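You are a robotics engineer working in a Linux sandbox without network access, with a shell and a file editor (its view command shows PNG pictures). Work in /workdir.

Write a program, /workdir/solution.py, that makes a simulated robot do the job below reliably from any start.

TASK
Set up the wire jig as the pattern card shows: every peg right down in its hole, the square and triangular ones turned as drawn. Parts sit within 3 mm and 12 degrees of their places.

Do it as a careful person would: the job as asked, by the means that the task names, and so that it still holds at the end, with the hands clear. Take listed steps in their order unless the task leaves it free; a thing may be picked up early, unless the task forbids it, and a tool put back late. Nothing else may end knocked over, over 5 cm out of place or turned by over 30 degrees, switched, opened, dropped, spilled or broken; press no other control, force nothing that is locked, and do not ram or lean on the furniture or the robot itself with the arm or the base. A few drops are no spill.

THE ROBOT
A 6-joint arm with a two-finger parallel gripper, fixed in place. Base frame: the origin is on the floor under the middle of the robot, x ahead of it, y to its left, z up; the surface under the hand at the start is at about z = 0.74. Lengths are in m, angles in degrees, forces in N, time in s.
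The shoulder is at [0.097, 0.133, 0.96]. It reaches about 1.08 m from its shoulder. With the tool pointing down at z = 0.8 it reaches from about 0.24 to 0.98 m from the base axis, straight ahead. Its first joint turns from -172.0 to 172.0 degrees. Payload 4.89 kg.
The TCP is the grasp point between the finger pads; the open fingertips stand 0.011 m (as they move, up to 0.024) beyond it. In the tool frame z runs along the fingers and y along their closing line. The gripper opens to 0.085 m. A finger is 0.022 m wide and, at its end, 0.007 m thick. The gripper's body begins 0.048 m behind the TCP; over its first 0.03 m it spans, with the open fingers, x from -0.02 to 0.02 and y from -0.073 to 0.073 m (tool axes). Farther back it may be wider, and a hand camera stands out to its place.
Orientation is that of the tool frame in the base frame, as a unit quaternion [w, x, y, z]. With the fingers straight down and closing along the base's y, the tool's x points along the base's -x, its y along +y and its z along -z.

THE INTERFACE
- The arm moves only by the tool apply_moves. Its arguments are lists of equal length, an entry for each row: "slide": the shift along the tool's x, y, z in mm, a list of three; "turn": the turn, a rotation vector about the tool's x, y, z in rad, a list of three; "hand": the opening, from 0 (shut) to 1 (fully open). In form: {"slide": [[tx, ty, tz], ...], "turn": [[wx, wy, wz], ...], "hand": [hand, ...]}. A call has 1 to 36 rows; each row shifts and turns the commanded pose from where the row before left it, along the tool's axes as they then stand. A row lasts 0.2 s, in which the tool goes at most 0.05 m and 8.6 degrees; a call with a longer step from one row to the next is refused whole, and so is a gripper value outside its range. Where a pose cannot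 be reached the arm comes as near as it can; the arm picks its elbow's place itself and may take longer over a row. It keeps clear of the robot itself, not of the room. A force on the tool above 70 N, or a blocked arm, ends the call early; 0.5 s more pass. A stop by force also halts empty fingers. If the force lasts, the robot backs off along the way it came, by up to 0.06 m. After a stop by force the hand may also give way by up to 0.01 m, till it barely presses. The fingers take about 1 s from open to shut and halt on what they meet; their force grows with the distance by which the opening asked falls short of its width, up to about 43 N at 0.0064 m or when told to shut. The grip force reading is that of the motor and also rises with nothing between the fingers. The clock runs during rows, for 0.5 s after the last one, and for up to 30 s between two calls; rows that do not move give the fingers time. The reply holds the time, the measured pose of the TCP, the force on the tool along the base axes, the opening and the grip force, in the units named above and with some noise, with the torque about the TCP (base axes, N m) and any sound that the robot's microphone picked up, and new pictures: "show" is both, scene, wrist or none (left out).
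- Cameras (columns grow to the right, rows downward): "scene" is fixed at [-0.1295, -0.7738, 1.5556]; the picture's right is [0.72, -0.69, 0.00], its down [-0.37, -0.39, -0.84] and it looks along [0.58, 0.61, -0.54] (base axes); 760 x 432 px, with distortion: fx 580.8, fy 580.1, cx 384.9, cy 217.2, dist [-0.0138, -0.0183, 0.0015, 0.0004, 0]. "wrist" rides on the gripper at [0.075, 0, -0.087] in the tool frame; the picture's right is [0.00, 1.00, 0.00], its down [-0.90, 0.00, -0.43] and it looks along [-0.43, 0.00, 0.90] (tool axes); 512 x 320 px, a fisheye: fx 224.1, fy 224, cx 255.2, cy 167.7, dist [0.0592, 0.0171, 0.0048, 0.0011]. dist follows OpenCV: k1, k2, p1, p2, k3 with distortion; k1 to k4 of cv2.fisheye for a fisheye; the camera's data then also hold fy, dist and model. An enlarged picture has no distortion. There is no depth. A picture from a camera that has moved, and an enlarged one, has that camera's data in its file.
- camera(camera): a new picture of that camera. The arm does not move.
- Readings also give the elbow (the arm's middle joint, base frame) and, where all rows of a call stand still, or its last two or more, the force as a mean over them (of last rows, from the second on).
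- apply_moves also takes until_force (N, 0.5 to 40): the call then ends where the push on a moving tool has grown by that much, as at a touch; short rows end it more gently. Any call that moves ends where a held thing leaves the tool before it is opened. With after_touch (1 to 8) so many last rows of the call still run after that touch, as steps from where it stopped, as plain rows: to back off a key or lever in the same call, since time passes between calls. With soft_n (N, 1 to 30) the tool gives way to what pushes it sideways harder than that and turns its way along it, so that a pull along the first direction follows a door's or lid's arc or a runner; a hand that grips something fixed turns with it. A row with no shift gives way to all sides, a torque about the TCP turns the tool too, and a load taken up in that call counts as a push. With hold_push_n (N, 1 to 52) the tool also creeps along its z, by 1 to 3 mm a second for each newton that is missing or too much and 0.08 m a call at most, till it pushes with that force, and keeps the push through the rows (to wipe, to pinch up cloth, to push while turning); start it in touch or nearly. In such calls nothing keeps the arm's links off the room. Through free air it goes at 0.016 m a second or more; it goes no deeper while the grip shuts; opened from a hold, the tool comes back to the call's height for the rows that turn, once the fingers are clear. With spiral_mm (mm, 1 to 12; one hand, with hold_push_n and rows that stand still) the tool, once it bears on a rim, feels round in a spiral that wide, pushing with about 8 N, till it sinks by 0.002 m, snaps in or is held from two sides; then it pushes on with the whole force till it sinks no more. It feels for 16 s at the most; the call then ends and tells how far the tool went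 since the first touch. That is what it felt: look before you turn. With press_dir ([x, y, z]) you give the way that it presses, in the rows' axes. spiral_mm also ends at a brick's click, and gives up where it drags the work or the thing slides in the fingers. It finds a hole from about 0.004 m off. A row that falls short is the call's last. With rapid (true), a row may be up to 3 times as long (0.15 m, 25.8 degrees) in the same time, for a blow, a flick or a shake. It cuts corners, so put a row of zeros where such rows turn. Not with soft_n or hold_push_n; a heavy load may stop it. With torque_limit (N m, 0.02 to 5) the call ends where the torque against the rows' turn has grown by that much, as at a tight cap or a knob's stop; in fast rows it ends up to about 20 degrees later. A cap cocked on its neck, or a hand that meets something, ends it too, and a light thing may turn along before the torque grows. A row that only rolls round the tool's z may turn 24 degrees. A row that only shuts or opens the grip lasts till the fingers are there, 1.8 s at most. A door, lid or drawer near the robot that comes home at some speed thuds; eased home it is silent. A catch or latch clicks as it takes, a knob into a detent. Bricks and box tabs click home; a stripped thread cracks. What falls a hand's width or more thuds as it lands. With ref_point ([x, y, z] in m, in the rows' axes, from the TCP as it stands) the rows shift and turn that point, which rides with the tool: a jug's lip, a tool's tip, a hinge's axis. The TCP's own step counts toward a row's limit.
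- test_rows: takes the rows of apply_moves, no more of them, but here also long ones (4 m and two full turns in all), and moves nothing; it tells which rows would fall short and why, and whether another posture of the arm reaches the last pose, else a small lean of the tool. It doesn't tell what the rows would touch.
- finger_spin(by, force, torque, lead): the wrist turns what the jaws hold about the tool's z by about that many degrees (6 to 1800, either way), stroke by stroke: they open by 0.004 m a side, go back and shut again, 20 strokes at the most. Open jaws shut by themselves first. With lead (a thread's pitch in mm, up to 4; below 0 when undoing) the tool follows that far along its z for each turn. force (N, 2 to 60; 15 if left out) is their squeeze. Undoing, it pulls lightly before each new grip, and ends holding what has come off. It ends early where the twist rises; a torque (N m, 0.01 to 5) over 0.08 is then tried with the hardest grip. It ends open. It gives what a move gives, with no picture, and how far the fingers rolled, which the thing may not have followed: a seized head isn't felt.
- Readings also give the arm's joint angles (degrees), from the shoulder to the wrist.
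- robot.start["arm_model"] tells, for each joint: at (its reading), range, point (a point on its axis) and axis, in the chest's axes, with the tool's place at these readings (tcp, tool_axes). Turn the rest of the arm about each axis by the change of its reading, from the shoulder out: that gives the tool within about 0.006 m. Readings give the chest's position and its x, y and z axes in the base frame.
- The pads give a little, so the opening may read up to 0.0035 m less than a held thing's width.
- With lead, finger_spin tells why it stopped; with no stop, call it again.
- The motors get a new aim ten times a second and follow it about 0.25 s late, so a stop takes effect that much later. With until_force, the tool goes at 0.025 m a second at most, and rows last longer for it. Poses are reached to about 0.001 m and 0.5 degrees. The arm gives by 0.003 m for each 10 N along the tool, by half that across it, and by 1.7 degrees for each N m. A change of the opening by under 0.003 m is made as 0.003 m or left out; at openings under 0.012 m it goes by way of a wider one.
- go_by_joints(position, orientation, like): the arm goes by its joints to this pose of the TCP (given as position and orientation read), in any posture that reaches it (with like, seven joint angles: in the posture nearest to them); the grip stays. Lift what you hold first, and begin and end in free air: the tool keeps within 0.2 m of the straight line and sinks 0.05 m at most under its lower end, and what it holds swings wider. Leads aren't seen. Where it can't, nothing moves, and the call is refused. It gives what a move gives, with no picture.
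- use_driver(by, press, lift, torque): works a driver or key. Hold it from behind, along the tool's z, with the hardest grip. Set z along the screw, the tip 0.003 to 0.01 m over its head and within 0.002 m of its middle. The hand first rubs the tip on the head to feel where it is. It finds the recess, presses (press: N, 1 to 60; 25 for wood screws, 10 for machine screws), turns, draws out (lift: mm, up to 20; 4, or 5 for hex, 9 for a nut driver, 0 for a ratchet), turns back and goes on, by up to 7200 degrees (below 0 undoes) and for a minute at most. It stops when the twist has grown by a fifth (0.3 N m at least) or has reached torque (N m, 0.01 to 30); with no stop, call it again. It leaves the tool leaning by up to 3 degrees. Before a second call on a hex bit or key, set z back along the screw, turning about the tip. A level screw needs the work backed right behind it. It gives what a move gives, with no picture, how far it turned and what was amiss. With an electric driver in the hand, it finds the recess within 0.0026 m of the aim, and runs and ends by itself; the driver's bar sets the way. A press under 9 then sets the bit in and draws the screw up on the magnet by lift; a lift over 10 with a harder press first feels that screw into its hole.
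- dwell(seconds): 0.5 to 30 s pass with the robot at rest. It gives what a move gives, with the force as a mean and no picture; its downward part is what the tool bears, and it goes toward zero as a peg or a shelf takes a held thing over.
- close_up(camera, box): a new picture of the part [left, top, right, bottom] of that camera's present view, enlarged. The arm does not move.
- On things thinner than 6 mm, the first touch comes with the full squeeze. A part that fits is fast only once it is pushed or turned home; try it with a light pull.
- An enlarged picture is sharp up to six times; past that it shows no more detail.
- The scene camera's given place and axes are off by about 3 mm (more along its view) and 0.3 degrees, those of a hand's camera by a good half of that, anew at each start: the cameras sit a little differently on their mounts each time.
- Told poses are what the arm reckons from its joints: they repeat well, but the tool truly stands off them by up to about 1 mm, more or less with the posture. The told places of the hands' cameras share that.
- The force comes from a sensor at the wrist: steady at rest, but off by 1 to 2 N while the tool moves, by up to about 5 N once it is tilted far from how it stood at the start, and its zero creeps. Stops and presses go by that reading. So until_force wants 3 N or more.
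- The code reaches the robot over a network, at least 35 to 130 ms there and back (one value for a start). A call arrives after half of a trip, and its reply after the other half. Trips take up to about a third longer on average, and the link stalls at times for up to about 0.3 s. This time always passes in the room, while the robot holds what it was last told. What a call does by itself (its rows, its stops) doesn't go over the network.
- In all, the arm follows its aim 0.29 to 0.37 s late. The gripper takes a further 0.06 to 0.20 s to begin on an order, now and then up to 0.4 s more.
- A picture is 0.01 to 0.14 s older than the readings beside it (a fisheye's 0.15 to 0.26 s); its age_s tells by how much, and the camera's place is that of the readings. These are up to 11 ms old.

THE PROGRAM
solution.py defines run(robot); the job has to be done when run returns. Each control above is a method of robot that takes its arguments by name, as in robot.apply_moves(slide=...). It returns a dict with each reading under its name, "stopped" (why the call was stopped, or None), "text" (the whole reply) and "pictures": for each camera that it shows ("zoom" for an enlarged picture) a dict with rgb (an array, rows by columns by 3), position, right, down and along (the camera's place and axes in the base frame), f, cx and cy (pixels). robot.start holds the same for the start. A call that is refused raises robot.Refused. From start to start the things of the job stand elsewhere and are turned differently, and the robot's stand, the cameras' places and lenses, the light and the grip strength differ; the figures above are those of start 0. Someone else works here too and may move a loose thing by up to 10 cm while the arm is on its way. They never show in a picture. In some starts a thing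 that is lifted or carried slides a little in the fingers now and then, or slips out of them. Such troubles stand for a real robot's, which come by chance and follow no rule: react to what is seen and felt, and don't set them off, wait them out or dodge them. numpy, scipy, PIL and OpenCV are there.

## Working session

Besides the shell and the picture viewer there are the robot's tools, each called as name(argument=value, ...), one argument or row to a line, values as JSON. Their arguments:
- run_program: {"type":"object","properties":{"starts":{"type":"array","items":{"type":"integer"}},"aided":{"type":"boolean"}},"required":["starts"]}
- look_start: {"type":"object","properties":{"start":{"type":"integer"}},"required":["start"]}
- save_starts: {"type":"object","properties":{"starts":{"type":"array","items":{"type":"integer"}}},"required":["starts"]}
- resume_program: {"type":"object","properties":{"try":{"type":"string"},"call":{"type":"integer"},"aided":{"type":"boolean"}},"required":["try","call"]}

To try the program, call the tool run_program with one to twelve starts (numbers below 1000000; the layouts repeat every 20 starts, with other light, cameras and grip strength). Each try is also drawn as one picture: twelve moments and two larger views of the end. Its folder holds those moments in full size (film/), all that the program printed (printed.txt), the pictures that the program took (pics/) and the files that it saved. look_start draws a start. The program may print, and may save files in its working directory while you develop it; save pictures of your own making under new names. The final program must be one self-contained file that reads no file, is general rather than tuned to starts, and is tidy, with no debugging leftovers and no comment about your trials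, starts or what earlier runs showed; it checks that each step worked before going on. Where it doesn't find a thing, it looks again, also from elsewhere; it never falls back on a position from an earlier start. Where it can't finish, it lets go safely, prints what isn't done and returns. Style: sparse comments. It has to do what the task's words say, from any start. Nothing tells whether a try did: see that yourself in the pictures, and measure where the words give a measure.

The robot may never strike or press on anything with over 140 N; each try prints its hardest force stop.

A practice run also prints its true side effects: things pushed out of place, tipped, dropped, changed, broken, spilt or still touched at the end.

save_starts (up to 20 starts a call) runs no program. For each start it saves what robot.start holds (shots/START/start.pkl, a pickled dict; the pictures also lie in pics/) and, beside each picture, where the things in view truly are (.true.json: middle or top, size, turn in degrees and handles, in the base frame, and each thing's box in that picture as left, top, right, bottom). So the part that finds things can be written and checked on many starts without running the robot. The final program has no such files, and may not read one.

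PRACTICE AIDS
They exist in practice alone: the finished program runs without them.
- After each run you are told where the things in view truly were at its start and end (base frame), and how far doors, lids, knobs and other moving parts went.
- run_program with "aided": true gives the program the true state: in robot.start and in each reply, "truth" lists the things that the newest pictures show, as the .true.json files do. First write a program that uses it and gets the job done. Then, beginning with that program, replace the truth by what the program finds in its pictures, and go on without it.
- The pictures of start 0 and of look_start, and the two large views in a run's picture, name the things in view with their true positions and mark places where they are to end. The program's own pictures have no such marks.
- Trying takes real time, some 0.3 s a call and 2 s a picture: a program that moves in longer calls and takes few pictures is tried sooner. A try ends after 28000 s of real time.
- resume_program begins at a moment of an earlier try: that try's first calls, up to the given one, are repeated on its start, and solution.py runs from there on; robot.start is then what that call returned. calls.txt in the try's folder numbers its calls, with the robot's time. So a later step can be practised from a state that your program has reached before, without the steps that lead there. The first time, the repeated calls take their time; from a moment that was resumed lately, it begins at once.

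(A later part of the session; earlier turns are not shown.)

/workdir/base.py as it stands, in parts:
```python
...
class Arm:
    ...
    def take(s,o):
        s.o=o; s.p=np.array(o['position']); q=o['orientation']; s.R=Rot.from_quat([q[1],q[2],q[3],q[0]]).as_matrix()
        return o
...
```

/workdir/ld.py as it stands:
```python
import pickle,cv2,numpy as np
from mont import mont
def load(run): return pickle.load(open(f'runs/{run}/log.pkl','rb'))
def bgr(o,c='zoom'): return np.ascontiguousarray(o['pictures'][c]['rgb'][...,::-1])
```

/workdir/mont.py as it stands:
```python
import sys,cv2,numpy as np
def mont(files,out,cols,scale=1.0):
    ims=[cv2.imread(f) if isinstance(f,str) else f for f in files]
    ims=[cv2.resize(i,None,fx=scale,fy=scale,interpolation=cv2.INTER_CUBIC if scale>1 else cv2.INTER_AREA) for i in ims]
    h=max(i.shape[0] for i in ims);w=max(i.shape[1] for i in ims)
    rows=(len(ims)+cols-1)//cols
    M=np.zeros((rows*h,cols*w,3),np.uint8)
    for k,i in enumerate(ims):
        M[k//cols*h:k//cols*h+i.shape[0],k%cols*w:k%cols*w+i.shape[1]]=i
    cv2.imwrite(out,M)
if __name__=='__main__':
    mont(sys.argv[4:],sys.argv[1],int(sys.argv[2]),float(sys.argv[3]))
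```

View /workdir/v/a.png

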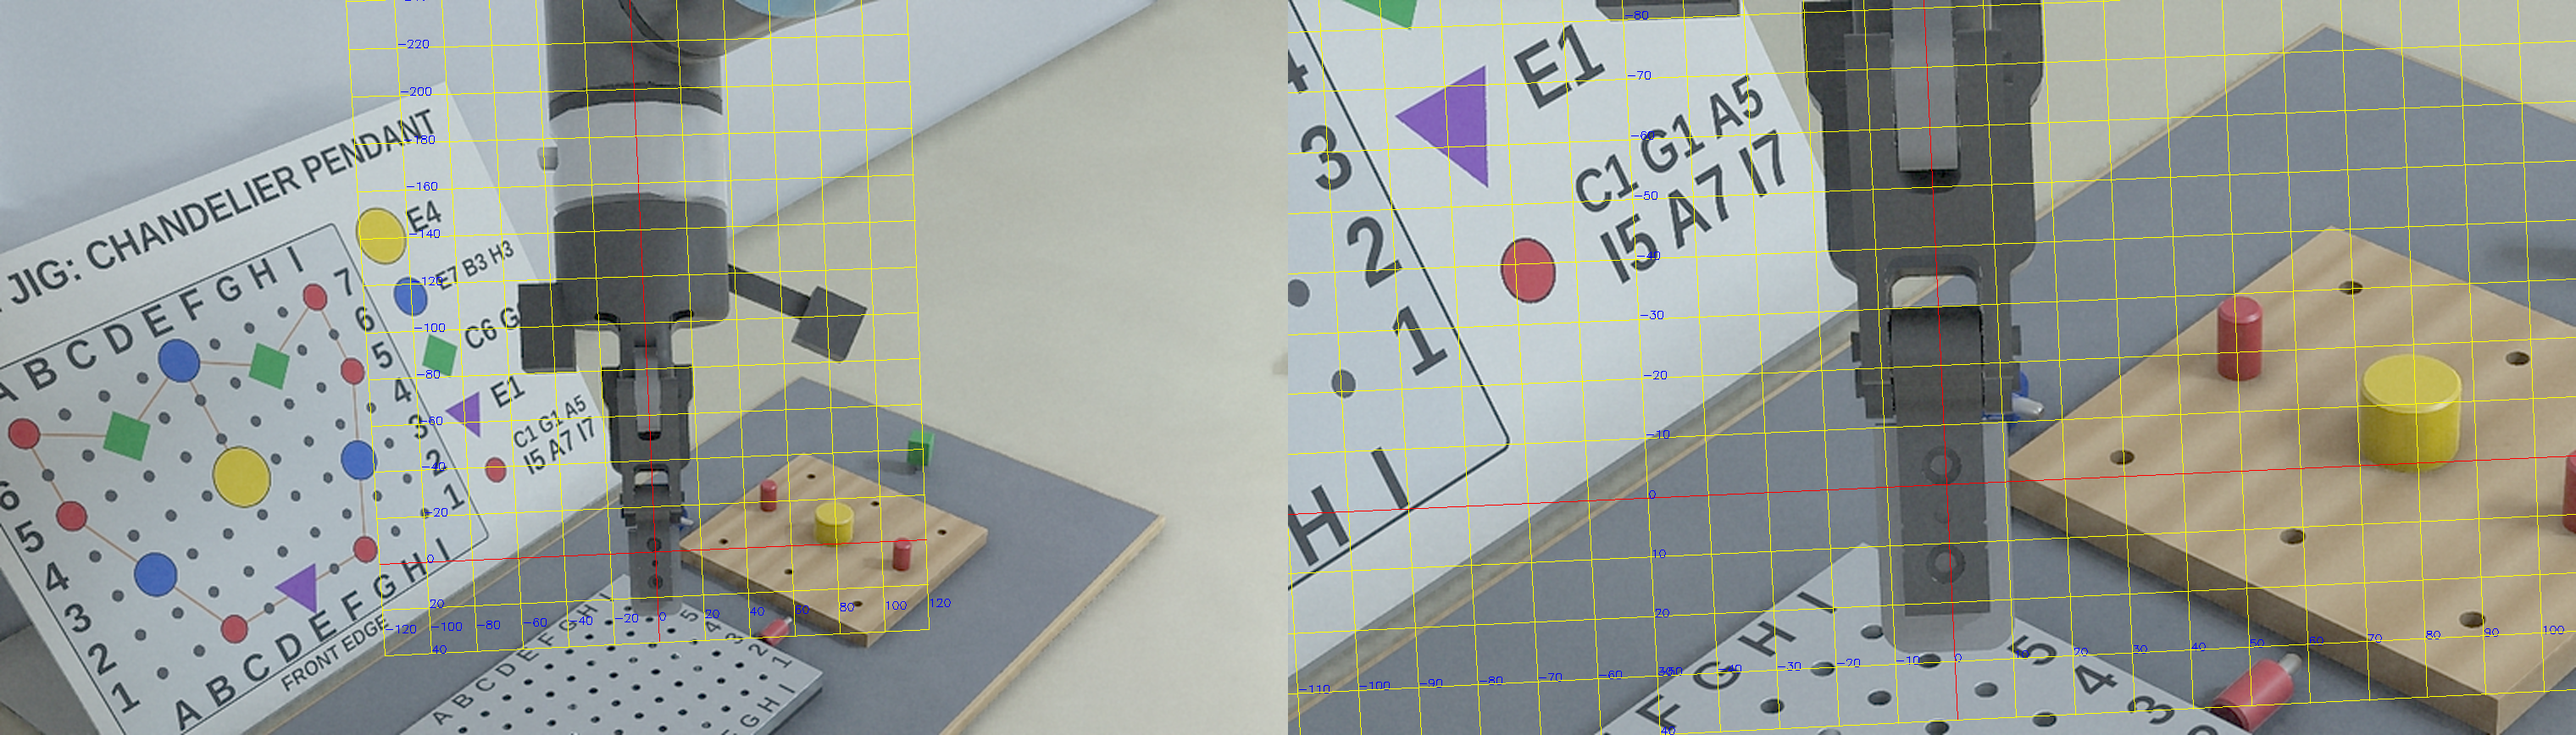

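View /workdir/v/b.png

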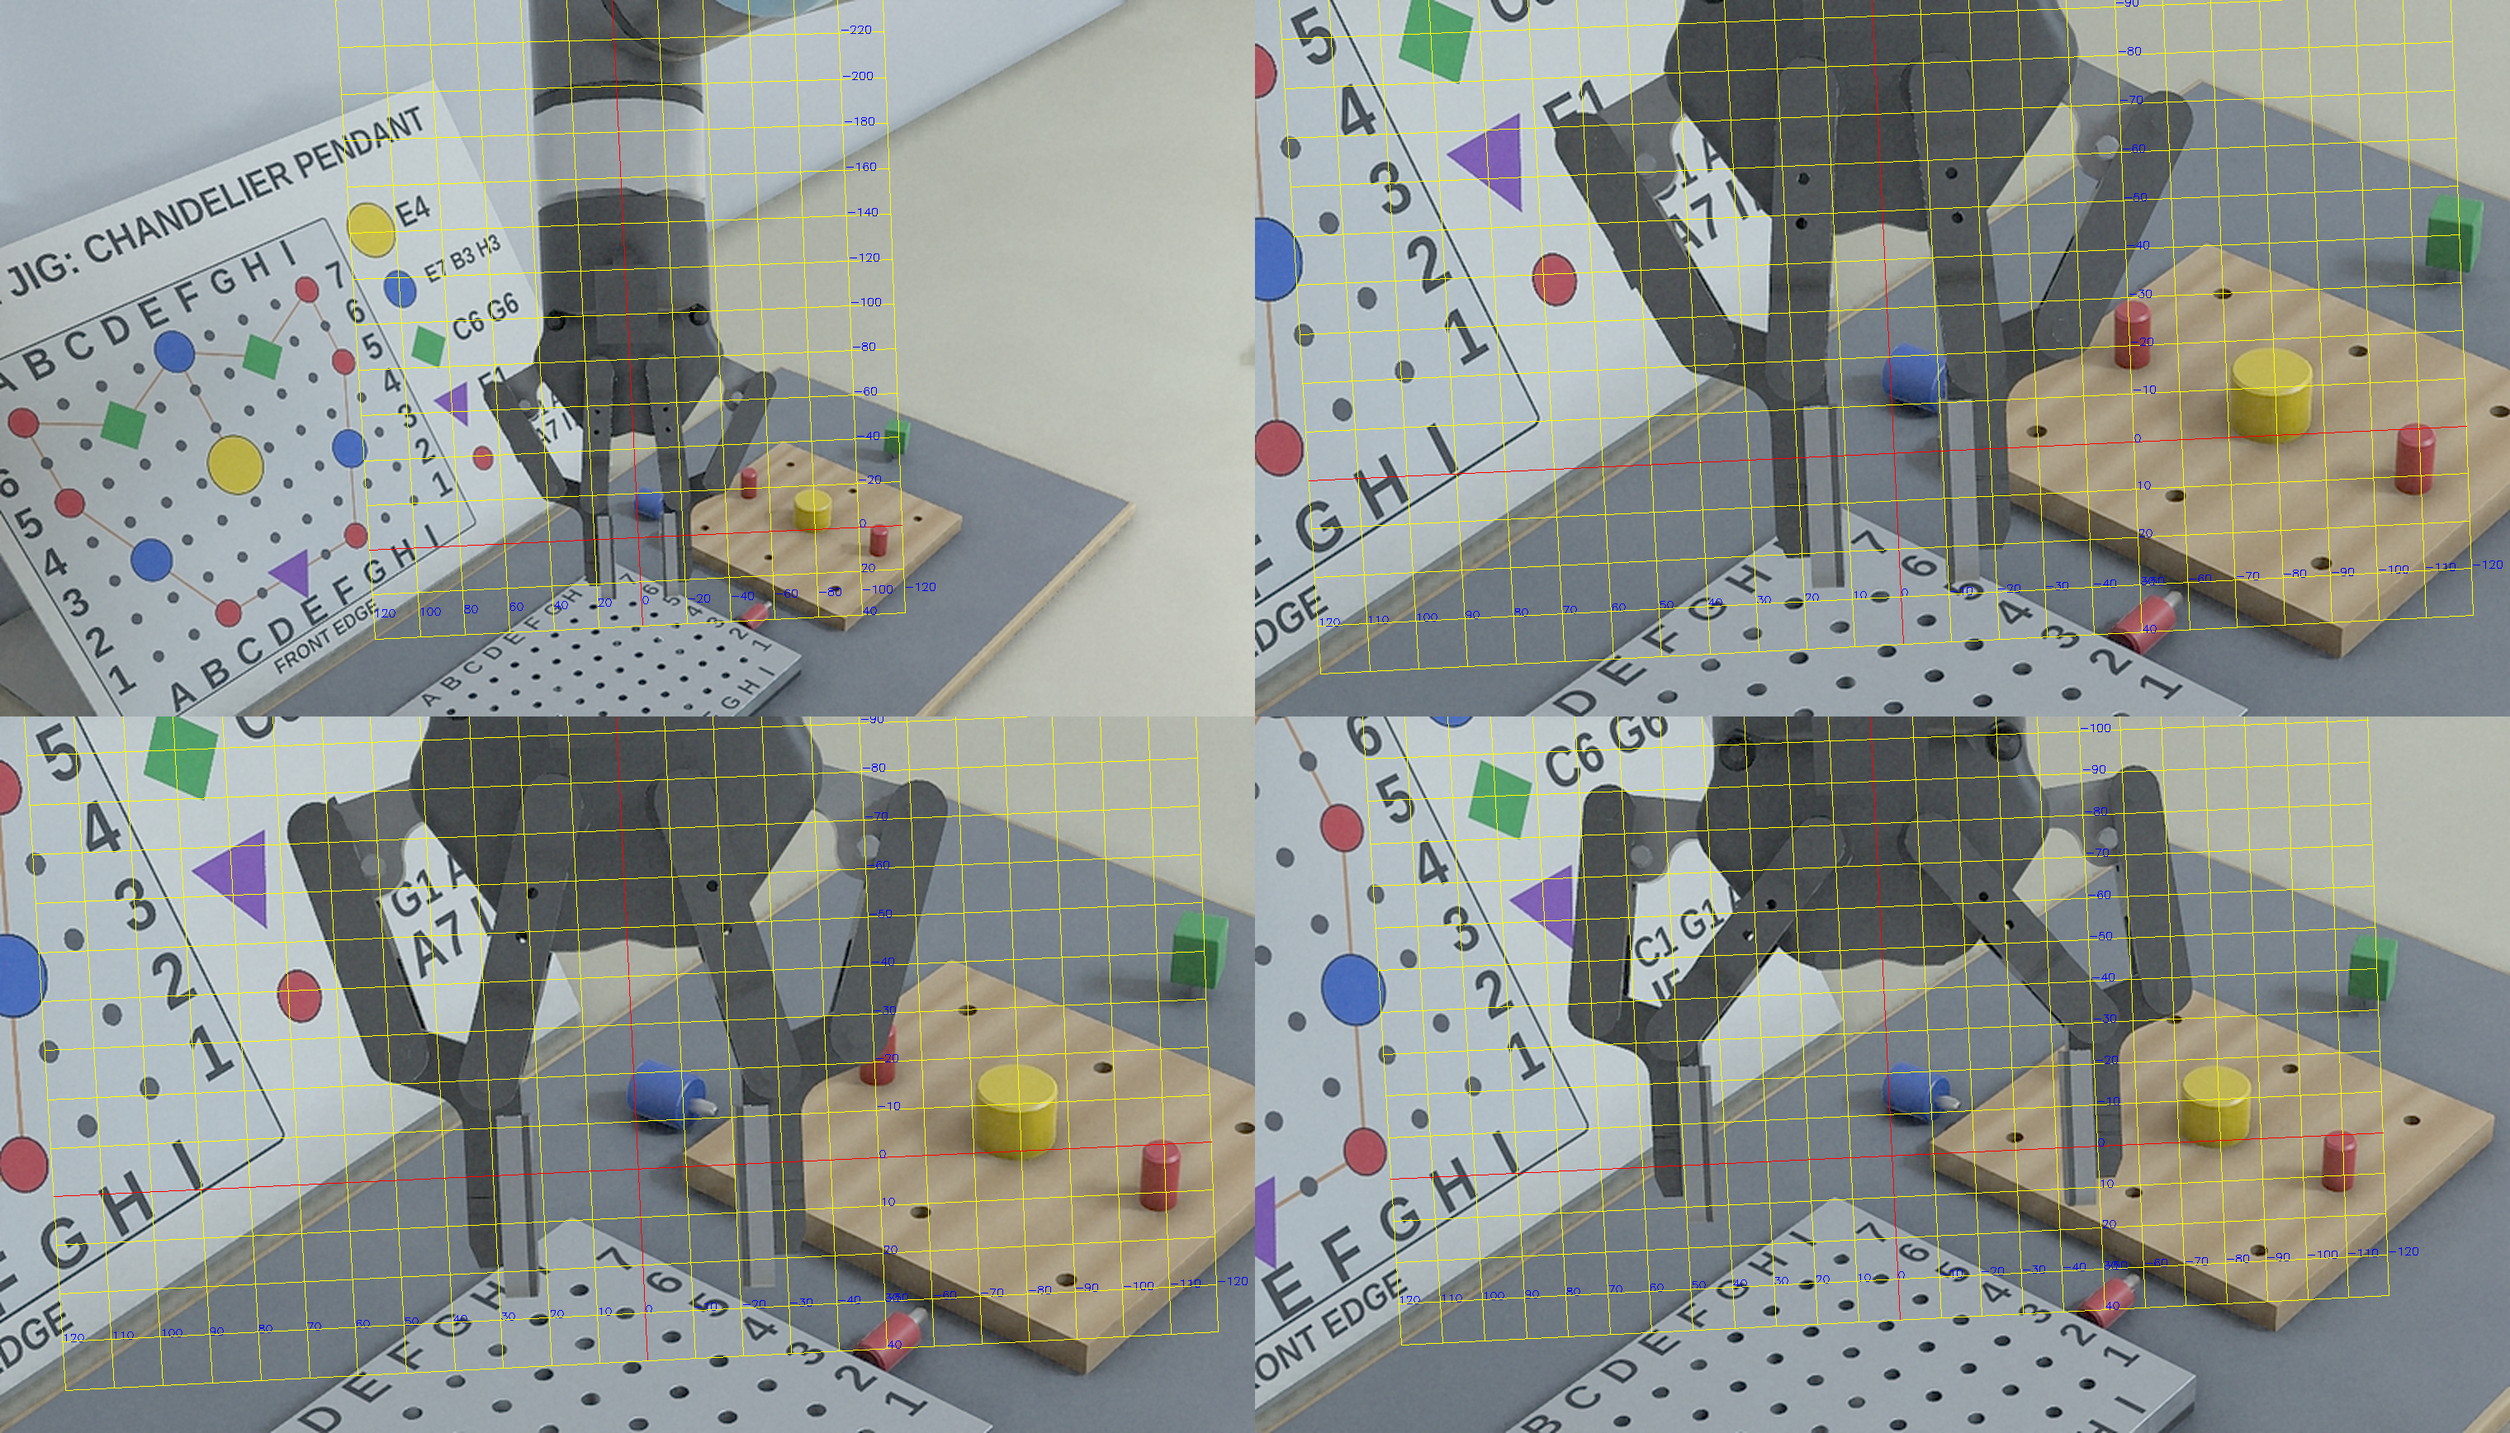

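```bash
cd /workdir; mkdir -p src; cat > src/p1_vision.py <<'E'
"""Sets up the wire jig: reads the pattern card, then seats every peg in its hole."""
import cv2
import numpy as np
from scipy.ndimage import map_coordinates
from scipy.optimize import least_squares
from scipy.spatial import cKDTree
from scipy.spatial.transform import Rotation

MM = 0.001
UP = np.array([0.0, 0.0, 1.0])

# Sizes of the parts.
TABLE_Z = 0.74
BOARD_T, HOLDER_T, PLATE_T = 12 * MM, 12 * MM, 16 * MM
PLATE_HALF = (80 * MM, 98 * MM)
ROWS, COLS, PITCH, HOLE_D = 7, 9, 18 * MM, 5.7 * MM
CARD_PITCH = 27 * MM
HEAD, PIN, PIN_R = 20 * MM, 9.5 * MM, 2.4 * MM
SLOTS = np.array([(r, c) for r in range(ROWS) for c in range(COLS)])


def rot_z(deg):
    c, s = np.cos(np.radians(deg)), np.sin(np.radians(deg))
    return np.array([[c, -s, 0], [s, c, 0], [0, 0, 1]])


def rot_y(deg):
    c, s = np.cos(np.radians(deg)), np.sin(np.radians(deg))
    return np.array([[c, 0, s], [0, 1, 0], [-s, 0, c]])


def rot(vec):
    return cv2.Rodrigues(np.asarray(vec, float))[0]


def wrap(deg, period=360.0):
    return (deg + period / 2) % period - period / 2


def bearing(v):
    return np.degrees(np.arctan2(v[1], v[0]))


class Kind:
    """A sort of peg. Its frame sits in the middle of the head, z away from the pin, x through a face."""

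    def __init__(self, name, sides, inradius, hue, saturation):
        self.name, self.sides, self.r, self.hue, self.saturation = name, sides, inradius, hue, saturation
        self.period = 360.0 / sides if sides else None
        self.outer = inradius / np.cos(np.pi / sides) if sides else inradius
        self.width = inradius + (self.outer if sides % 2 else inradius)
        if sides:
            edge = 0.6 * MM
            centres = np.radians((np.arange(sides) + 0.5) * self.period)
            arcs = (centres[:, None] + np.radians(self.period) * np.linspace(-0.5, 0.5, 5)).ravel()
            core = np.repeat(self.ring(centres), 5, 0) * (inradius - edge) / np.cos(np.pi / sides)
            levels = [(core + self.ring(arcs) * edge * np.cos(a), s * (HEAD / 2 - edge + edge * np.sin(a)))
                      for s in (-1, 1) for a in (0, np.pi / 4, np.pi / 2)]
        else:
            ring = self.ring(np.linspace(0, 2 * np.pi, 40, endpoint=False))
            levels = [(ring * inradius, -HEAD / 2), (ring * inradius, HEAD / 2 - MM),
                      (ring * (inradius - MM), HEAD / 2)]
        self.hull = np.vstack([p + UP * z for p, z in levels])

    @staticmethod
    def ring(angles):
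        return np.stack([np.cos(angles), np.sin(angles), 0 * angles], -1)


KINDS = [Kind("large round", 0, 13 * MM, (43, 70), 0.68),
         Kind("triangular", 3, 6.8 * MM, (248, 305), 0.35),
         Kind("square", 4, 8 * MM, (95, 165), 0.40),
         Kind("medium round", 0, 9 * MM, (208, 244), 0.60),
         Kind("small round", 0, 6 * MM, (335, 374), 0.42)]


class View:
    """An undistorted picture; mount is the camera's error (shift, turn) in its own axes."""

    def __init__(self, picture, mount=np.zeros(6)):
        self.rgb = np.ascontiguousarray(picture["rgb"])
        self.f, self.centre = picture["f"], np.array([picture["cx"], picture["cy"]])
        self.told = (np.array(picture["position"]),
                     np.array([picture["right"], picture["down"], picture["along"]]).T)
        self.hsv = cv2.cvtColor(cv2.GaussianBlur(self.rgb.astype(np.float32), (0, 0), 0.8), cv2.COLOR_RGB2HSV)
        self.remount(mount)

    def remount(self, mount):
        self.pos = self.told[0] + self.told[1] @ mount[:3]
        self.axes = self.told[1] @ rot(mount[3:])

    def project(self, points):
        d = (points - self.pos) @ self.axes
        return self.centre + self.f * d[..., :2] / np.maximum(d[..., 2:], 1e-3)

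    def cast(self, pixels, point, normal=UP):
        xy = (pixels - self.centre) / self.f
        rays = np.concatenate([xy, np.ones_like(xy[..., :1])], -1) @ self.axes.T
        return self.pos + rays * ((point - self.pos) @ normal / (rays @ normal))[..., None]

    def scale(self, point):
        return self.f / ((point - self.pos) @ self.axes[:, 2])

    def shows(self, pixels, margin=2):
        return np.all((pixels >= margin) & (pixels < np.array(self.rgb.shape[1::-1]) - 1 - margin), -1)

    def sample(self, pixels):
        at = [pixels[..., 1], pixels[..., 0]]
        return np.stack([map_coordinates(self.rgb[..., k], at, float, 1, "nearest") for k in range(3)], -1)

    def mask(self, kind, lenience=1.0):
        hue, saturation, value = np.moveaxis(self.hsv, -1, 0)
        low, high = kind.hue
        return (((hue - low) % 360 < high - low) & (saturation > kind.saturation * lenience)
                & (value * saturation > 12)).astype(np.uint8)


def outlines(mask, least):
    found = cv2.findContours(mask, cv2.RETR_EXTERNAL, cv2.CHAIN_APPROX_NONE)[0]
    return [c[:, 0].astype(float) for c in found if cv2.contourArea(c) >= least]


def centroid(outline):
    m = cv2.moments(outline.astype(np.float32))
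    return np.array([m["m10"], m["m01"]]) / m["m00"]


def dark_dots(view, point, frame, diameter, spread):
    """Pixels of the round dark spots of about that diameter on the plane through point."""
    size = int(np.clip(diameter * view.scale(point) * 1.8, 9, 101)) | 1
    grey = cv2.GaussianBlur(view.rgb.max(-1).astype(np.float32), (0, 0), max(0.7, size / 50))
    ground = cv2.morphologyEx(grey, cv2.MORPH_CLOSE, np.ones((size, size), np.uint8))
    ground = cv2.GaussianBlur(ground, (0, 0), size / 6)
    dots = []
    for outline in outlines((grey < 0.7 * ground).astype(np.uint8), 5):
        if len(outline) < 6 or not view.shows(outline, 1).all():
            continue
        flat = (view.cast(outline, point, frame[:, 2]) - point) @ frame[:, :2]
        if np.ptp(flat, axis=0).max() > 3 * diameter:
            continue
        half_pixel = 0.5 / view.scale(view.cast(outline[0], point, frame[:, 2]))
        middle = centroid(flat * 1000) / 1000
        radii = np.linalg.norm(flat - middle, axis=1)
        if (abs(np.log(2 * (radii.mean() + half_pixel) / diameter)) < spread
                and radii.std() < 0.07 * radii.mean() + 0.7 * half_pixel):
            dots.append(view.project(point + frame[:, :2] @ middle))
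    return np.array(dots).reshape(-1, 2)


def find_grid(points, pitch):
    """Picks the hole grid out of plane points (x up the rows, y to the left): indices and their (row, column)."""
    best = (np.zeros(0, int), np.zeros((0, 2), int))
    if len(points) < 9:
        return best
    dist, near = cKDTree(points).query(points, 5)
    seeds = [i for i in np.argsort(np.ptp(dist[:, 1:], axis=1)) if abs(np.log(dist[i, 1] / pitch)) < 0.4]
    for seed in seeds[:12]:
        steps = points[near[seed, 1:]] - points[seed]
        basis = np.array([steps[np.argmax(steps[:, 0])], steps[np.argmin(steps[:, 1])]])
        if abs(np.linalg.det(basis)) < 0.3 * pitch ** 2:
            continue
        cells = (points - points[seed]) @ np.linalg.inv(basis)
        for reach in (1, 2, 3, 5, 8, 8):
            whole = np.round(cells)
            on = (np.abs(cells - whole).max(1) < 0.15) & (np.abs(whole).max(1) <= reach)
            mapping = cv2.findHomography(points[on], whole[on])[0] if on.sum() >= 6 else None
            if mapping is not None:
                cells = cv2.perspectiveTransform(points[None], mapping)[0]
        for corner in -SLOTS:
            slots = (whole - corner).astype(int)
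            inside = on & np.all((slots >= 0) & (slots < (ROWS, COLS)), 1)
            if inside.sum() > len(best[0]):
                best = np.flatnonzero(inside), slots[inside]
    return best


def grid_points(slots, pitch):
    slots = np.asarray(slots, float)
    return np.stack([slots[..., 0] - ROWS // 2, COLS // 2 - slots[..., 1], 0 * slots[..., 0]], -1) * pitch


def is_whole_grid(slots):
    rows, cols = np.bincount(slots[:, 0], minlength=ROWS), np.bincount(slots[:, 1], minlength=COLS)
    return len(slots) >= 32 and min(rows[0], rows[-1], cols[0], cols[-1]) >= 2
E
cat > t_cal.py <<'E'
exec(open('src/p1_vision.py').read())
from ld import *
import time
for s in [6,7,8,9,13,15,16,18]:
    L=load(f'004_start{s}')
    T=[o for n,o,p,R in L if n=='over'][0]['truth']; pl=np.array([t for t in T if 'plate' in t['name']][0]['centre'])+[0,0,0.008]
    V=[View(o['pictures']['zoom']) for n,o,p,R in L if n=='cal']+[[View(o['pictures']['zoom']) for n,o,p,R in L if n=='survey'][1]]
    obs=[];t0=time.time()
    for v in V:
        d=dark_dots(v,pl,np.eye(3),HOLE_D,0.3)
        i,sl=find_grid(v.cast(d,pl)[:,:2],PITCH); obs.append((d[i],sl))
    print(s,[len(o[0]) for o in obs],round(time.time()-t0,2))
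    for use in ([0,1,2,3,4,5,6],[0,1,4,5,6],[1,4,5,6]):
        def res(x,use=use):
            r=[]
            for k in use:
                v=V[k]; v.remount(x[:6]*MM); P=pl+x[6:9]*MM+grid_points(obs[k][1],PITCH)@rot(x[9:12]*MM).T
                r.append(((v.project(P)-obs[k][0])/v.scale(P)[:,None]*1000))
            return r
        x=least_squares(lambda x:np.concatenate([r.ravel() for r in res(x)]+[x[:3]/2*0.5,x[3:6]/3*0.5,x[9:11]/1]),np.zeros(12)).x
        print('   t',x[:3].round(2),'r',x[3:6].round(1),'plate',x[6:9].round(2),x[9:].round(1),'mean res',[np.linalg.norm(r.mean(0)).round(2) for r in res(x,range(7))],'sd',np.mean([r.std(0).mean() for r in res(x)]).round(3))
E
python3 t_cal.py | sed 's/np.float64//g'
```

```text
6 [63, 63, 63, 63, 63, 60, 63] 0.24
   t [ 1.97  0.87 -3.78] r [ 4.2 -2.7  3.3] plate [ 0.83  1.85 -0.01] [ 0.2 -0.  -3.2] mean res [(0.26), (0.03), (0.09), (0.07), (0.04), (0.22), (0.14)] sd 0.067
   t [ 1.58  2.25 -5.76] r [ 5.7  0.1 -1.3] plate [0.78 1.86 2.24] [0.1 0.  2. ] mean res [(0.15), (0.05), (1.19), (0.78), (0.05), (0.05), (0.05)] sd 0.062
   t [ 1.63  1.51 -4.85] r [ 4.8 -0.1 -0.9] plate [0.84 1.86 1.17] [0.1 0.  1.5] mean res [(0.28), (0.05), (0.71), (0.36), (0.06), (0.05), (0.04)] sd 0.062
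7 [63, 63, 63, 63, 63, 59, 63] 0.21
   t [ 0.26 -0.89 -1.39] r [ 4.6 -1.1 -1.4] plate [ 0.99 -0.27 -0.36] [ 0.   0.1 -1.2] mean res [(0.24), (0.09), (0.05), (0.1), (0.09), (0.12), (0.08)] sd 0.063
   t [ 0.01 -0.39 -2.11] r [ 5.1  0.8 -4.6] plate [ 0.98 -0.26  0.46] [0.1 0.1 2.4] mean res [(0.22), (0.08), (0.5), (0.25), (0.08), (0.05), (0.04)] sd 0.064
   t [ 0.41 -0.77 -1.55] r [ 4.7 -1.7 -1.1] plate [ 1.01 -0.32 -0.08] [ 0.   0.1 -1.7] mean res [(0.34), (0.03), (0.23), (0.14), (0.03), (0.02), (0.03)] sd 0.055
8 [63, 63, 63, 63, 63, 60, 63] 0.22
   t [-0.31  1.57 -2.19] r [4.1 2.3 2.6] plate [-2.16 -1.77 -0.03] [ 0.   0.3 -3.5] mean res [(0.14), (0.16), (0.09), (0.02), (0.15), (0.21), (0.17)] sd 0.07
   t [-0.53  2.77 -3.79] r [ 5.6  4.  -0.2] plate [-2.21 -1.77  1.81] [ 0.   0.2 -0.4] mean res [(0.06), (0.11), (0.96), (0.66), (0.11), (0.13), (0.11)] sd 0.072
   t [-0.41  2.72 -3.77] r [5.5 3.3 0.9] plate [-2.2  -1.79  1.74] [-0.   0.2 -1.7] mean res [(0.1), (0.13), (0.91), (0.65), (0.12), (0.11), (0.1)] sd 0.076
9 [63, 63, 63, 63, 63, 59, 63] 0.22
   t [ 0.4  -0.29  2.92] r [-0.6 -3.6  2. ] plate [ 0.67  0.63 -1.08] [-0.1  0.1 -1.4] mean res [(0.04), (0.13), (0.06), (0.09), (0.13), (0.11), (0.08)] sd 0.053
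   t [0.24 0.25 2.07] r [-0.1 -2.2 -0.5] plate [ 0.66  0.63 -0.14] [-0.   0.   1.2] mean res [(0.01), (0.11), (0.53), (0.32), (0.12), (0.12), (0.07)] sd 0.047
   t [0.23 0.21 2.12] r [-0.2 -2.1 -0.6] plate [ 0.66  0.63 -0.2 ] [-0.   0.   1.3] mean res [(0.02), (0.11), (0.5), (0.3), (0.12), (0.12), (0.07)] sd 0.048
13 [63, 63, 63, 63, 63, 59, 63] 0.22
   t [1.97 1.02 1.3 ] r [-6.8 -1.2  7.3] plate [-2.42  1.12 -0.97] [-0.1  0.2 -5.3] mean res [(0.06), (0.19), (0.42), (0.1), (0.16), (0.1), (0.08)] sd 0.078
   t [1.58 1.73 0.36] r [-5.9  1.8  2.3] plate [-2.48  1.12  0.01] [-0.   0.1  0.3] mean res [(0.07), (0.11), (0.84), (0.27), (0.12), (0.13), (0.07)] sd 0.068
   t [ 1.57  2.03 -0.01] r [-5.5  1.9  2.2] plate [-2.5   1.12  0.45] [0.  0.1 0.4] mean res [(0.12), (0.11), (1.01), (0.46), (0.12), (0.13), (0.06)] sd 0.071
15 [63, 63, 63, 63, 63, 59, 63] 0.22
   t [-1.37 -0.34  2.93] r [-2.   0.4  2.7] plate [ 0.72 -1.08 -0.52] [ 0.2 -0.  -2.7] mean res [(0.04), (0.09), (0.18), (0.1), (0.09), (0.07), (0.05)] sd 0.056
   t [-1.54 -0.22  2.8 ] r [-1.8  1.5  1. ] plate [ 0.71 -1.08 -0.39] [ 0.1 -0.  -0.8] mean res [(0.02), (0.09), (0.25), (0.1), (0.09), (0.07), (0.06)] sd 0.056
   t [-1.58 -0.27  2.92] r [-1.8  1.8  0.7] plate [ 0.71 -1.07 -0.45] [ 0.1 -0.  -0.4] mean res [(0.03), (0.08), (0.24), (0.11), (0.08), (0.07), (0.06)] sd 0.051
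16 [63, 63, 63, 63, 63, 59, 63] 0.22
   t [0.16 1.6  1.95] r [-0.2  2.1 -0.4] plate [-1.52  1.97 -0.66] [0.1 0.1 3. ] mean res [(0.11), (0.06), (0.15), (0.25), (0.02), (0.12), (0.05)] sd 0.059
   t [0.17 1.68 1.84] r [-0.1  1.6  0.8] plate [-1.51  1.97 -0.48] [0.1 0.1 1.4] mean res [(0.08), (0.07), (0.13), (0.35), (0.07), (0.05), (0.01)] sd 0.058
   t [0.22 2.04 1.39] r [0.3 1.2 1.3] plate [-1.54  1.96  0.05] [0.1 0.1 0.8] mean res [(0.14), (0.05), (0.19), (0.52), (0.05), (0.06), (0.02)] sd 0.063
18 [63, 63, 63, 63, 63, 59, 63] 0.22
   t [ 0.12 -2.11  2.77] r [ 0.8 -0.6 -0.8] plate [-0.22  2.04 -0.67] [0.  0.1 2.6] mean res [(0.23), (0.03), (0.02), (0.05), (0.02), (0.17), (0.08)] sd 0.061
   t [ 0.15 -0.75  0.79] r [ 2.2 -1.   0.1] plate [-0.27  2.05  1.59] [-0.   0.1  1.6] mean res [(0.11), (0.07), (0.94), (1.04), (0.08), (0.04), (0.03)] sd 0.061
   t [ 0.11 -1.26  1.39] r [ 1.5 -0.7 -0.3] plate [-0.23  2.05  0.85] [-0.   0.   2.1] mean res [(0.21), (0.04), (0.62), (0.71), (0.03), (0.03), (0.02)] sd 0.064
```

```bash
cd /workdir; cat > t_card0.py <<'E'
exec(open('src/p1_vision.py').read())
from ld import *
for s in [6,7,8,9,18]:
    L=load(f'004_start{s}')
    o=[o for n,o,p,R in L if n=='card'][0]
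    c=np.array([t for t in o['truth'] if 'card' in t['name']][0]['centre'])
    v=View(o['pictures']['zoom'])
    F=rot_y(-55)
    d=dark_dots(v,c,F,7*MM,0.5)
    flat=(v.cast(d,c,F[:,2])-c)@F[:,:2]
    i,sl=find_grid(flat,0.027)
    K=np.array([[v.f,0,v.centre[0]],[0,v.f,v.centre[1]],[0,0,1]])
    ok,rv,tv=cv2.solvePnP(grid_points(sl,1.0),d[i],K,None,flags=cv2.SOLVEPNP_IPPE)
    R=v.axes@rot(rv.ravel()); t=v.axes@tv.ravel()
    k=((c-v.pos)@R[:,2])/(t@R[:,2])
    print(s,len(d),len(i),'normal',R[:,2].round(3),'pitch',k,'grid centre',(v.pos+t*k-c).round(3), c)
    im=bgr(o).copy()
    for q in d: cv2.circle(im,tuple(q.astype(int)),3,(0,0,255),-1)
    cv2.imwrite('v/a.png',im)
    # foot of the card
    P=v.pos+t*k; foot=P-R[:,0]*(P[2]-0.74)/R[2,0]; print('foot',foot.round(3))
# colour statistics of pegs against their surroundings
for s in [6,7,8,9,13,15,16,18]:
    L=load(f'004_start{s}')
    for n,o,p,R in L:
        if n.endswith('peg'):
            v=View(o['pictures']['zoom']); k=[k for k in KINDS if k.name in n][0]
            m=v.mask(k); cs=outlines(m,200); c=min(cs,key=lambda c:np.linalg.norm(centroid(c)-[256,290]))
            M=np.zeros_like(m); cv2.fillConvexPoly(M,cv2.convexHull(c.astype(np.int32)),1)
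            I=cv2.erode(M,np.ones((7,7)))>0; O=(cv2.dilate(M,np.ones((41,41)))>0)&(cv2.dilate(M,np.ones((9,9)))==0)
            h=(v.hsv[...,0]-k.hue[0]+90)%360+k.hue[0]-90
            print(s,n[:6],'in h',np.percentile(h[I],[1,99]).round(),'s',np.percentile(v.hsv[...,1][I],[1,10,50]).round(2),'out h',np.percentile(h[O],[1,99]).round(),'s',np.percentile(v.hsv[...,1][O],[50,99]).round(2),'fill',m[I].mean().round(3),'leak',m[O].mean().round(3))
E
python3 t_card0.py
```

```text
6 53 50 normal [-0.868 -0.002  0.496] pitch 0.026502187662226975 grid centre [-0.014  0.063 -0.025] [ 0.947 -0.04   0.873]
foot [0.871 0.023 0.74 ]
7 52 50 normal [-0.867 -0.001  0.498] pitch 0.026623173793096432 grid centre [-0.014  0.063 -0.024] [ 0.897 -0.04   0.873]
foot [0.821 0.023 0.74 ]
8 50 48 normal [-0.866  0.002  0.499] pitch 0.026739048320362266 grid centre [-0.017  0.06  -0.029] [ 0.897 -0.04   0.873]
foot [0.82 0.02 0.74]
9 52 50 normal [-0.866 -0.002  0.501] pitch 0.02688100031543778 grid centre [-0.017  0.064 -0.029] [ 0.997 -0.09   0.873]
foot [ 0.92  -0.026  0.74 ]
18 52 50 normal [-0.866 -0.003  0.5  ] pitch 0.026924144956476617 grid centre [-0.016  0.066 -0.027] [ 0.947 -0.09   0.873]
foot [ 0.87  -0.024  0.74 ]
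6 square in h [127. 131.] s [0.61 0.66 0.67] out h [204. 230.] s [0.13 0.17] fill 1.0 leak 0.0
6 large  in h [44. 50.] s [0.5  0.83 0.87] out h [29. 37.] s [0.49 0.56] fill 0.978 leak 0.0
6 medium in h [224. 228.] s [0.52 0.71 0.73] out h [217. 258.] s [0.08 0.14] fill 0.981 leak 0.0
6 small  in h [354. 371.] s [0.37 0.65 0.75] out h [251. 600.] s [0.12 0.18] fill 0.984 leak 0.0
6 triang in h [272. 293.] s [0.53 0.56 0.65] out h [381. 392.] s [0.52 0.59] fill 1.0 leak 0.0
6 medium in h [222. 229.] s [0.67 0.72 0.76] out h [216. 387.] s [0.07 0.38] fill 1.0 leak 0.0
7 square in h [125. 130.] s [0.56 0.59 0.66] out h [160. 191.] s [0.09 0.1 ] fill 1.0 leak 0.0
7 large  in h [44. 50.] s [0.54 0.83 0.88] out h [34. 38.] s [0.53 0.6 ] fill 0.983 leak 0.0
7 medium in h [223. 226.] s [0.41 0.68 0.74] out h [175. 206.] s [0.1  0.13] fill 0.975 leak 0.0
7 small  in h [358. 362.] s [0.63 0.66 0.72] out h [368. 578.] s [0.05 0.19] fill 1.0 leak 0.0
7 triang in h [264. 289.] s [0.36 0.46 0.62] out h [390. 396.] s [0.5  0.53] fill 0.993 leak 0.0
8 large  in h [47. 55.] s [0.58 0.8  0.84] out h [37. 43.] s [0.41 0.5 ] fill 0.973 leak 0.0
8 medium in h [224. 226.] s [0.65 0.78 0.83] out h [166. 453.] s [0.28 0.35] fill 0.995 leak 0.0
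8 small  in h [353. 357.] s [0.41 0.62 0.73] out h [560. 573.] s [0.27 0.29] fill 0.989 leak 0.0
8 small  in h [351. 370.] s [0.43 0.59 0.68] out h [553. 570.] s [0.27 0.3 ] fill 0.992 leak 0.0
8 triang in h [251. 270.] s [0.48 0.52 0.64] out h [398. 406.] s [0.35 0.39] fill 1.0 leak 0.0
9 square in h [134. 141.] s [0.53 0.63 0.68] out h [211. 217.] s [0.25 0.27] fill 1.0 leak 0.0
9 large  in h [47. 53.] s [0.6  0.79 0.83] out h [33. 38.] s [0.41 0.48] fill 0.973 leak 0.0
9 medium in h [224. 228.] s [0.58 0.64 0.77] out h [210. 226.] s [0.28 0.51] fill 0.973 leak 0.001
9 square in h [135. 138.] s [0.61 0.68 0.69] out h [206. 218.] s [0.25 0.27] fill 1.0 leak 0.0
9 triang in h [259. 274.] s [0.49 0.52 0.67] out h [389. 395.] s [0.38 0.42] fill 1.0 leak 0.0
13 square in h [121. 133.] s [0.42 0.61 0.66] out h [ 35. 219.] s [0.11 0.46] fill 1.0 leak 0.0
13 large  in h [44. 50.] s [0.47 0.84 0.86] out h [31. 40.] s [0.5  0.72] fill 0.974 leak 0.0
13 medium in h [224. 227.] s [0.4  0.71 0.75] out h [204. 220.] s [0.13 0.19] fill 0.972 leak 0.0
13 square in h [129. 132.] s [0.54 0.65 0.68] out h [ 38. 218.] s [0.13 0.52] fill 1.0 leak 0.013
13 triang in h [265. 276.] s [0.42 0.55 0.65] out h [386. 395.] s [0.47 0.53] fill 1.0 leak 0.0
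15 large  in h [47. 55.] s [0.63 0.78 0.81] out h [36. 43.] s [0.4  0.49] fill 0.983 leak 0.0
15 medium in h [224. 226.] s [0.6  0.73 0.77] out h [200. 214.] s [0.25 0.29] fill 0.99 leak 0.0
15 square in h [133. 140.] s [0.51 0.65 0.67] out h [182. 214.] s [0.26 0.42] fill 1.0 leak 0.0
15 triang in h [258. 274.] s [0.47 0.5  0.63] out h [393. 402.] s [0.37 0.41] fill 1.0 leak 0.0
16 square in h [132. 141.] s [0.57 0.61 0.64] out h [196. 216.] s [0.25 0.33] fill 1.0 leak 0.0
16 large  in h [45. 57.] s [0.62 0.77 0.8 ] out h [32. 41.] s [0.45 0.57] fill 0.979 leak 0.0
16 small  in h [354. 373.] s [0.6  0.67 0.75] out h [252. 600.] s [0.08 0.26] fill 0.993 leak 0.0
16 medium in h [220. 228.] s [0.57 0.69 0.76] out h [186. 227.] s [0.25 0.43] fill 0.975 leak 0.0
16 small  in h [347. 357.] s [0.45 0.59 0.68] out h [555. 580.] s [0.29 0.33] fill 0.996 leak 0.0
16 triang in h [254. 273.] s [0.47 0.51 0.64] out h [391. 404.] s [0.32 0.38] fill 1.0 leak 0.0
18 large  in h [45. 51.] s [0.63 0.81 0.84] out h [33. 37.] s [0.44 0.53] fill 0.984 leak 0.0
18 medium in h [225. 227.] s [0.57 0.74 0.77] out h [209. 409.] s [0.23 0.35] fill 0.986 leak 0.0
18 small  in h [352. 357.] s [0.48 0.65 0.73] out h [569. 580.] s [0.2  0.21] fill 1.0 leak 0.0
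18 small  in h [354. 357.] s [0.51 0.58 0.71] out h [251. 602.] s [0.19 0.27] fill 1.0 leak 0.0
18 triang in h [262. 280.] s [0.45 0.5  0.66] out h [390. 395.] s [0.41 0.45] fill 1.0 leak 0.0
```

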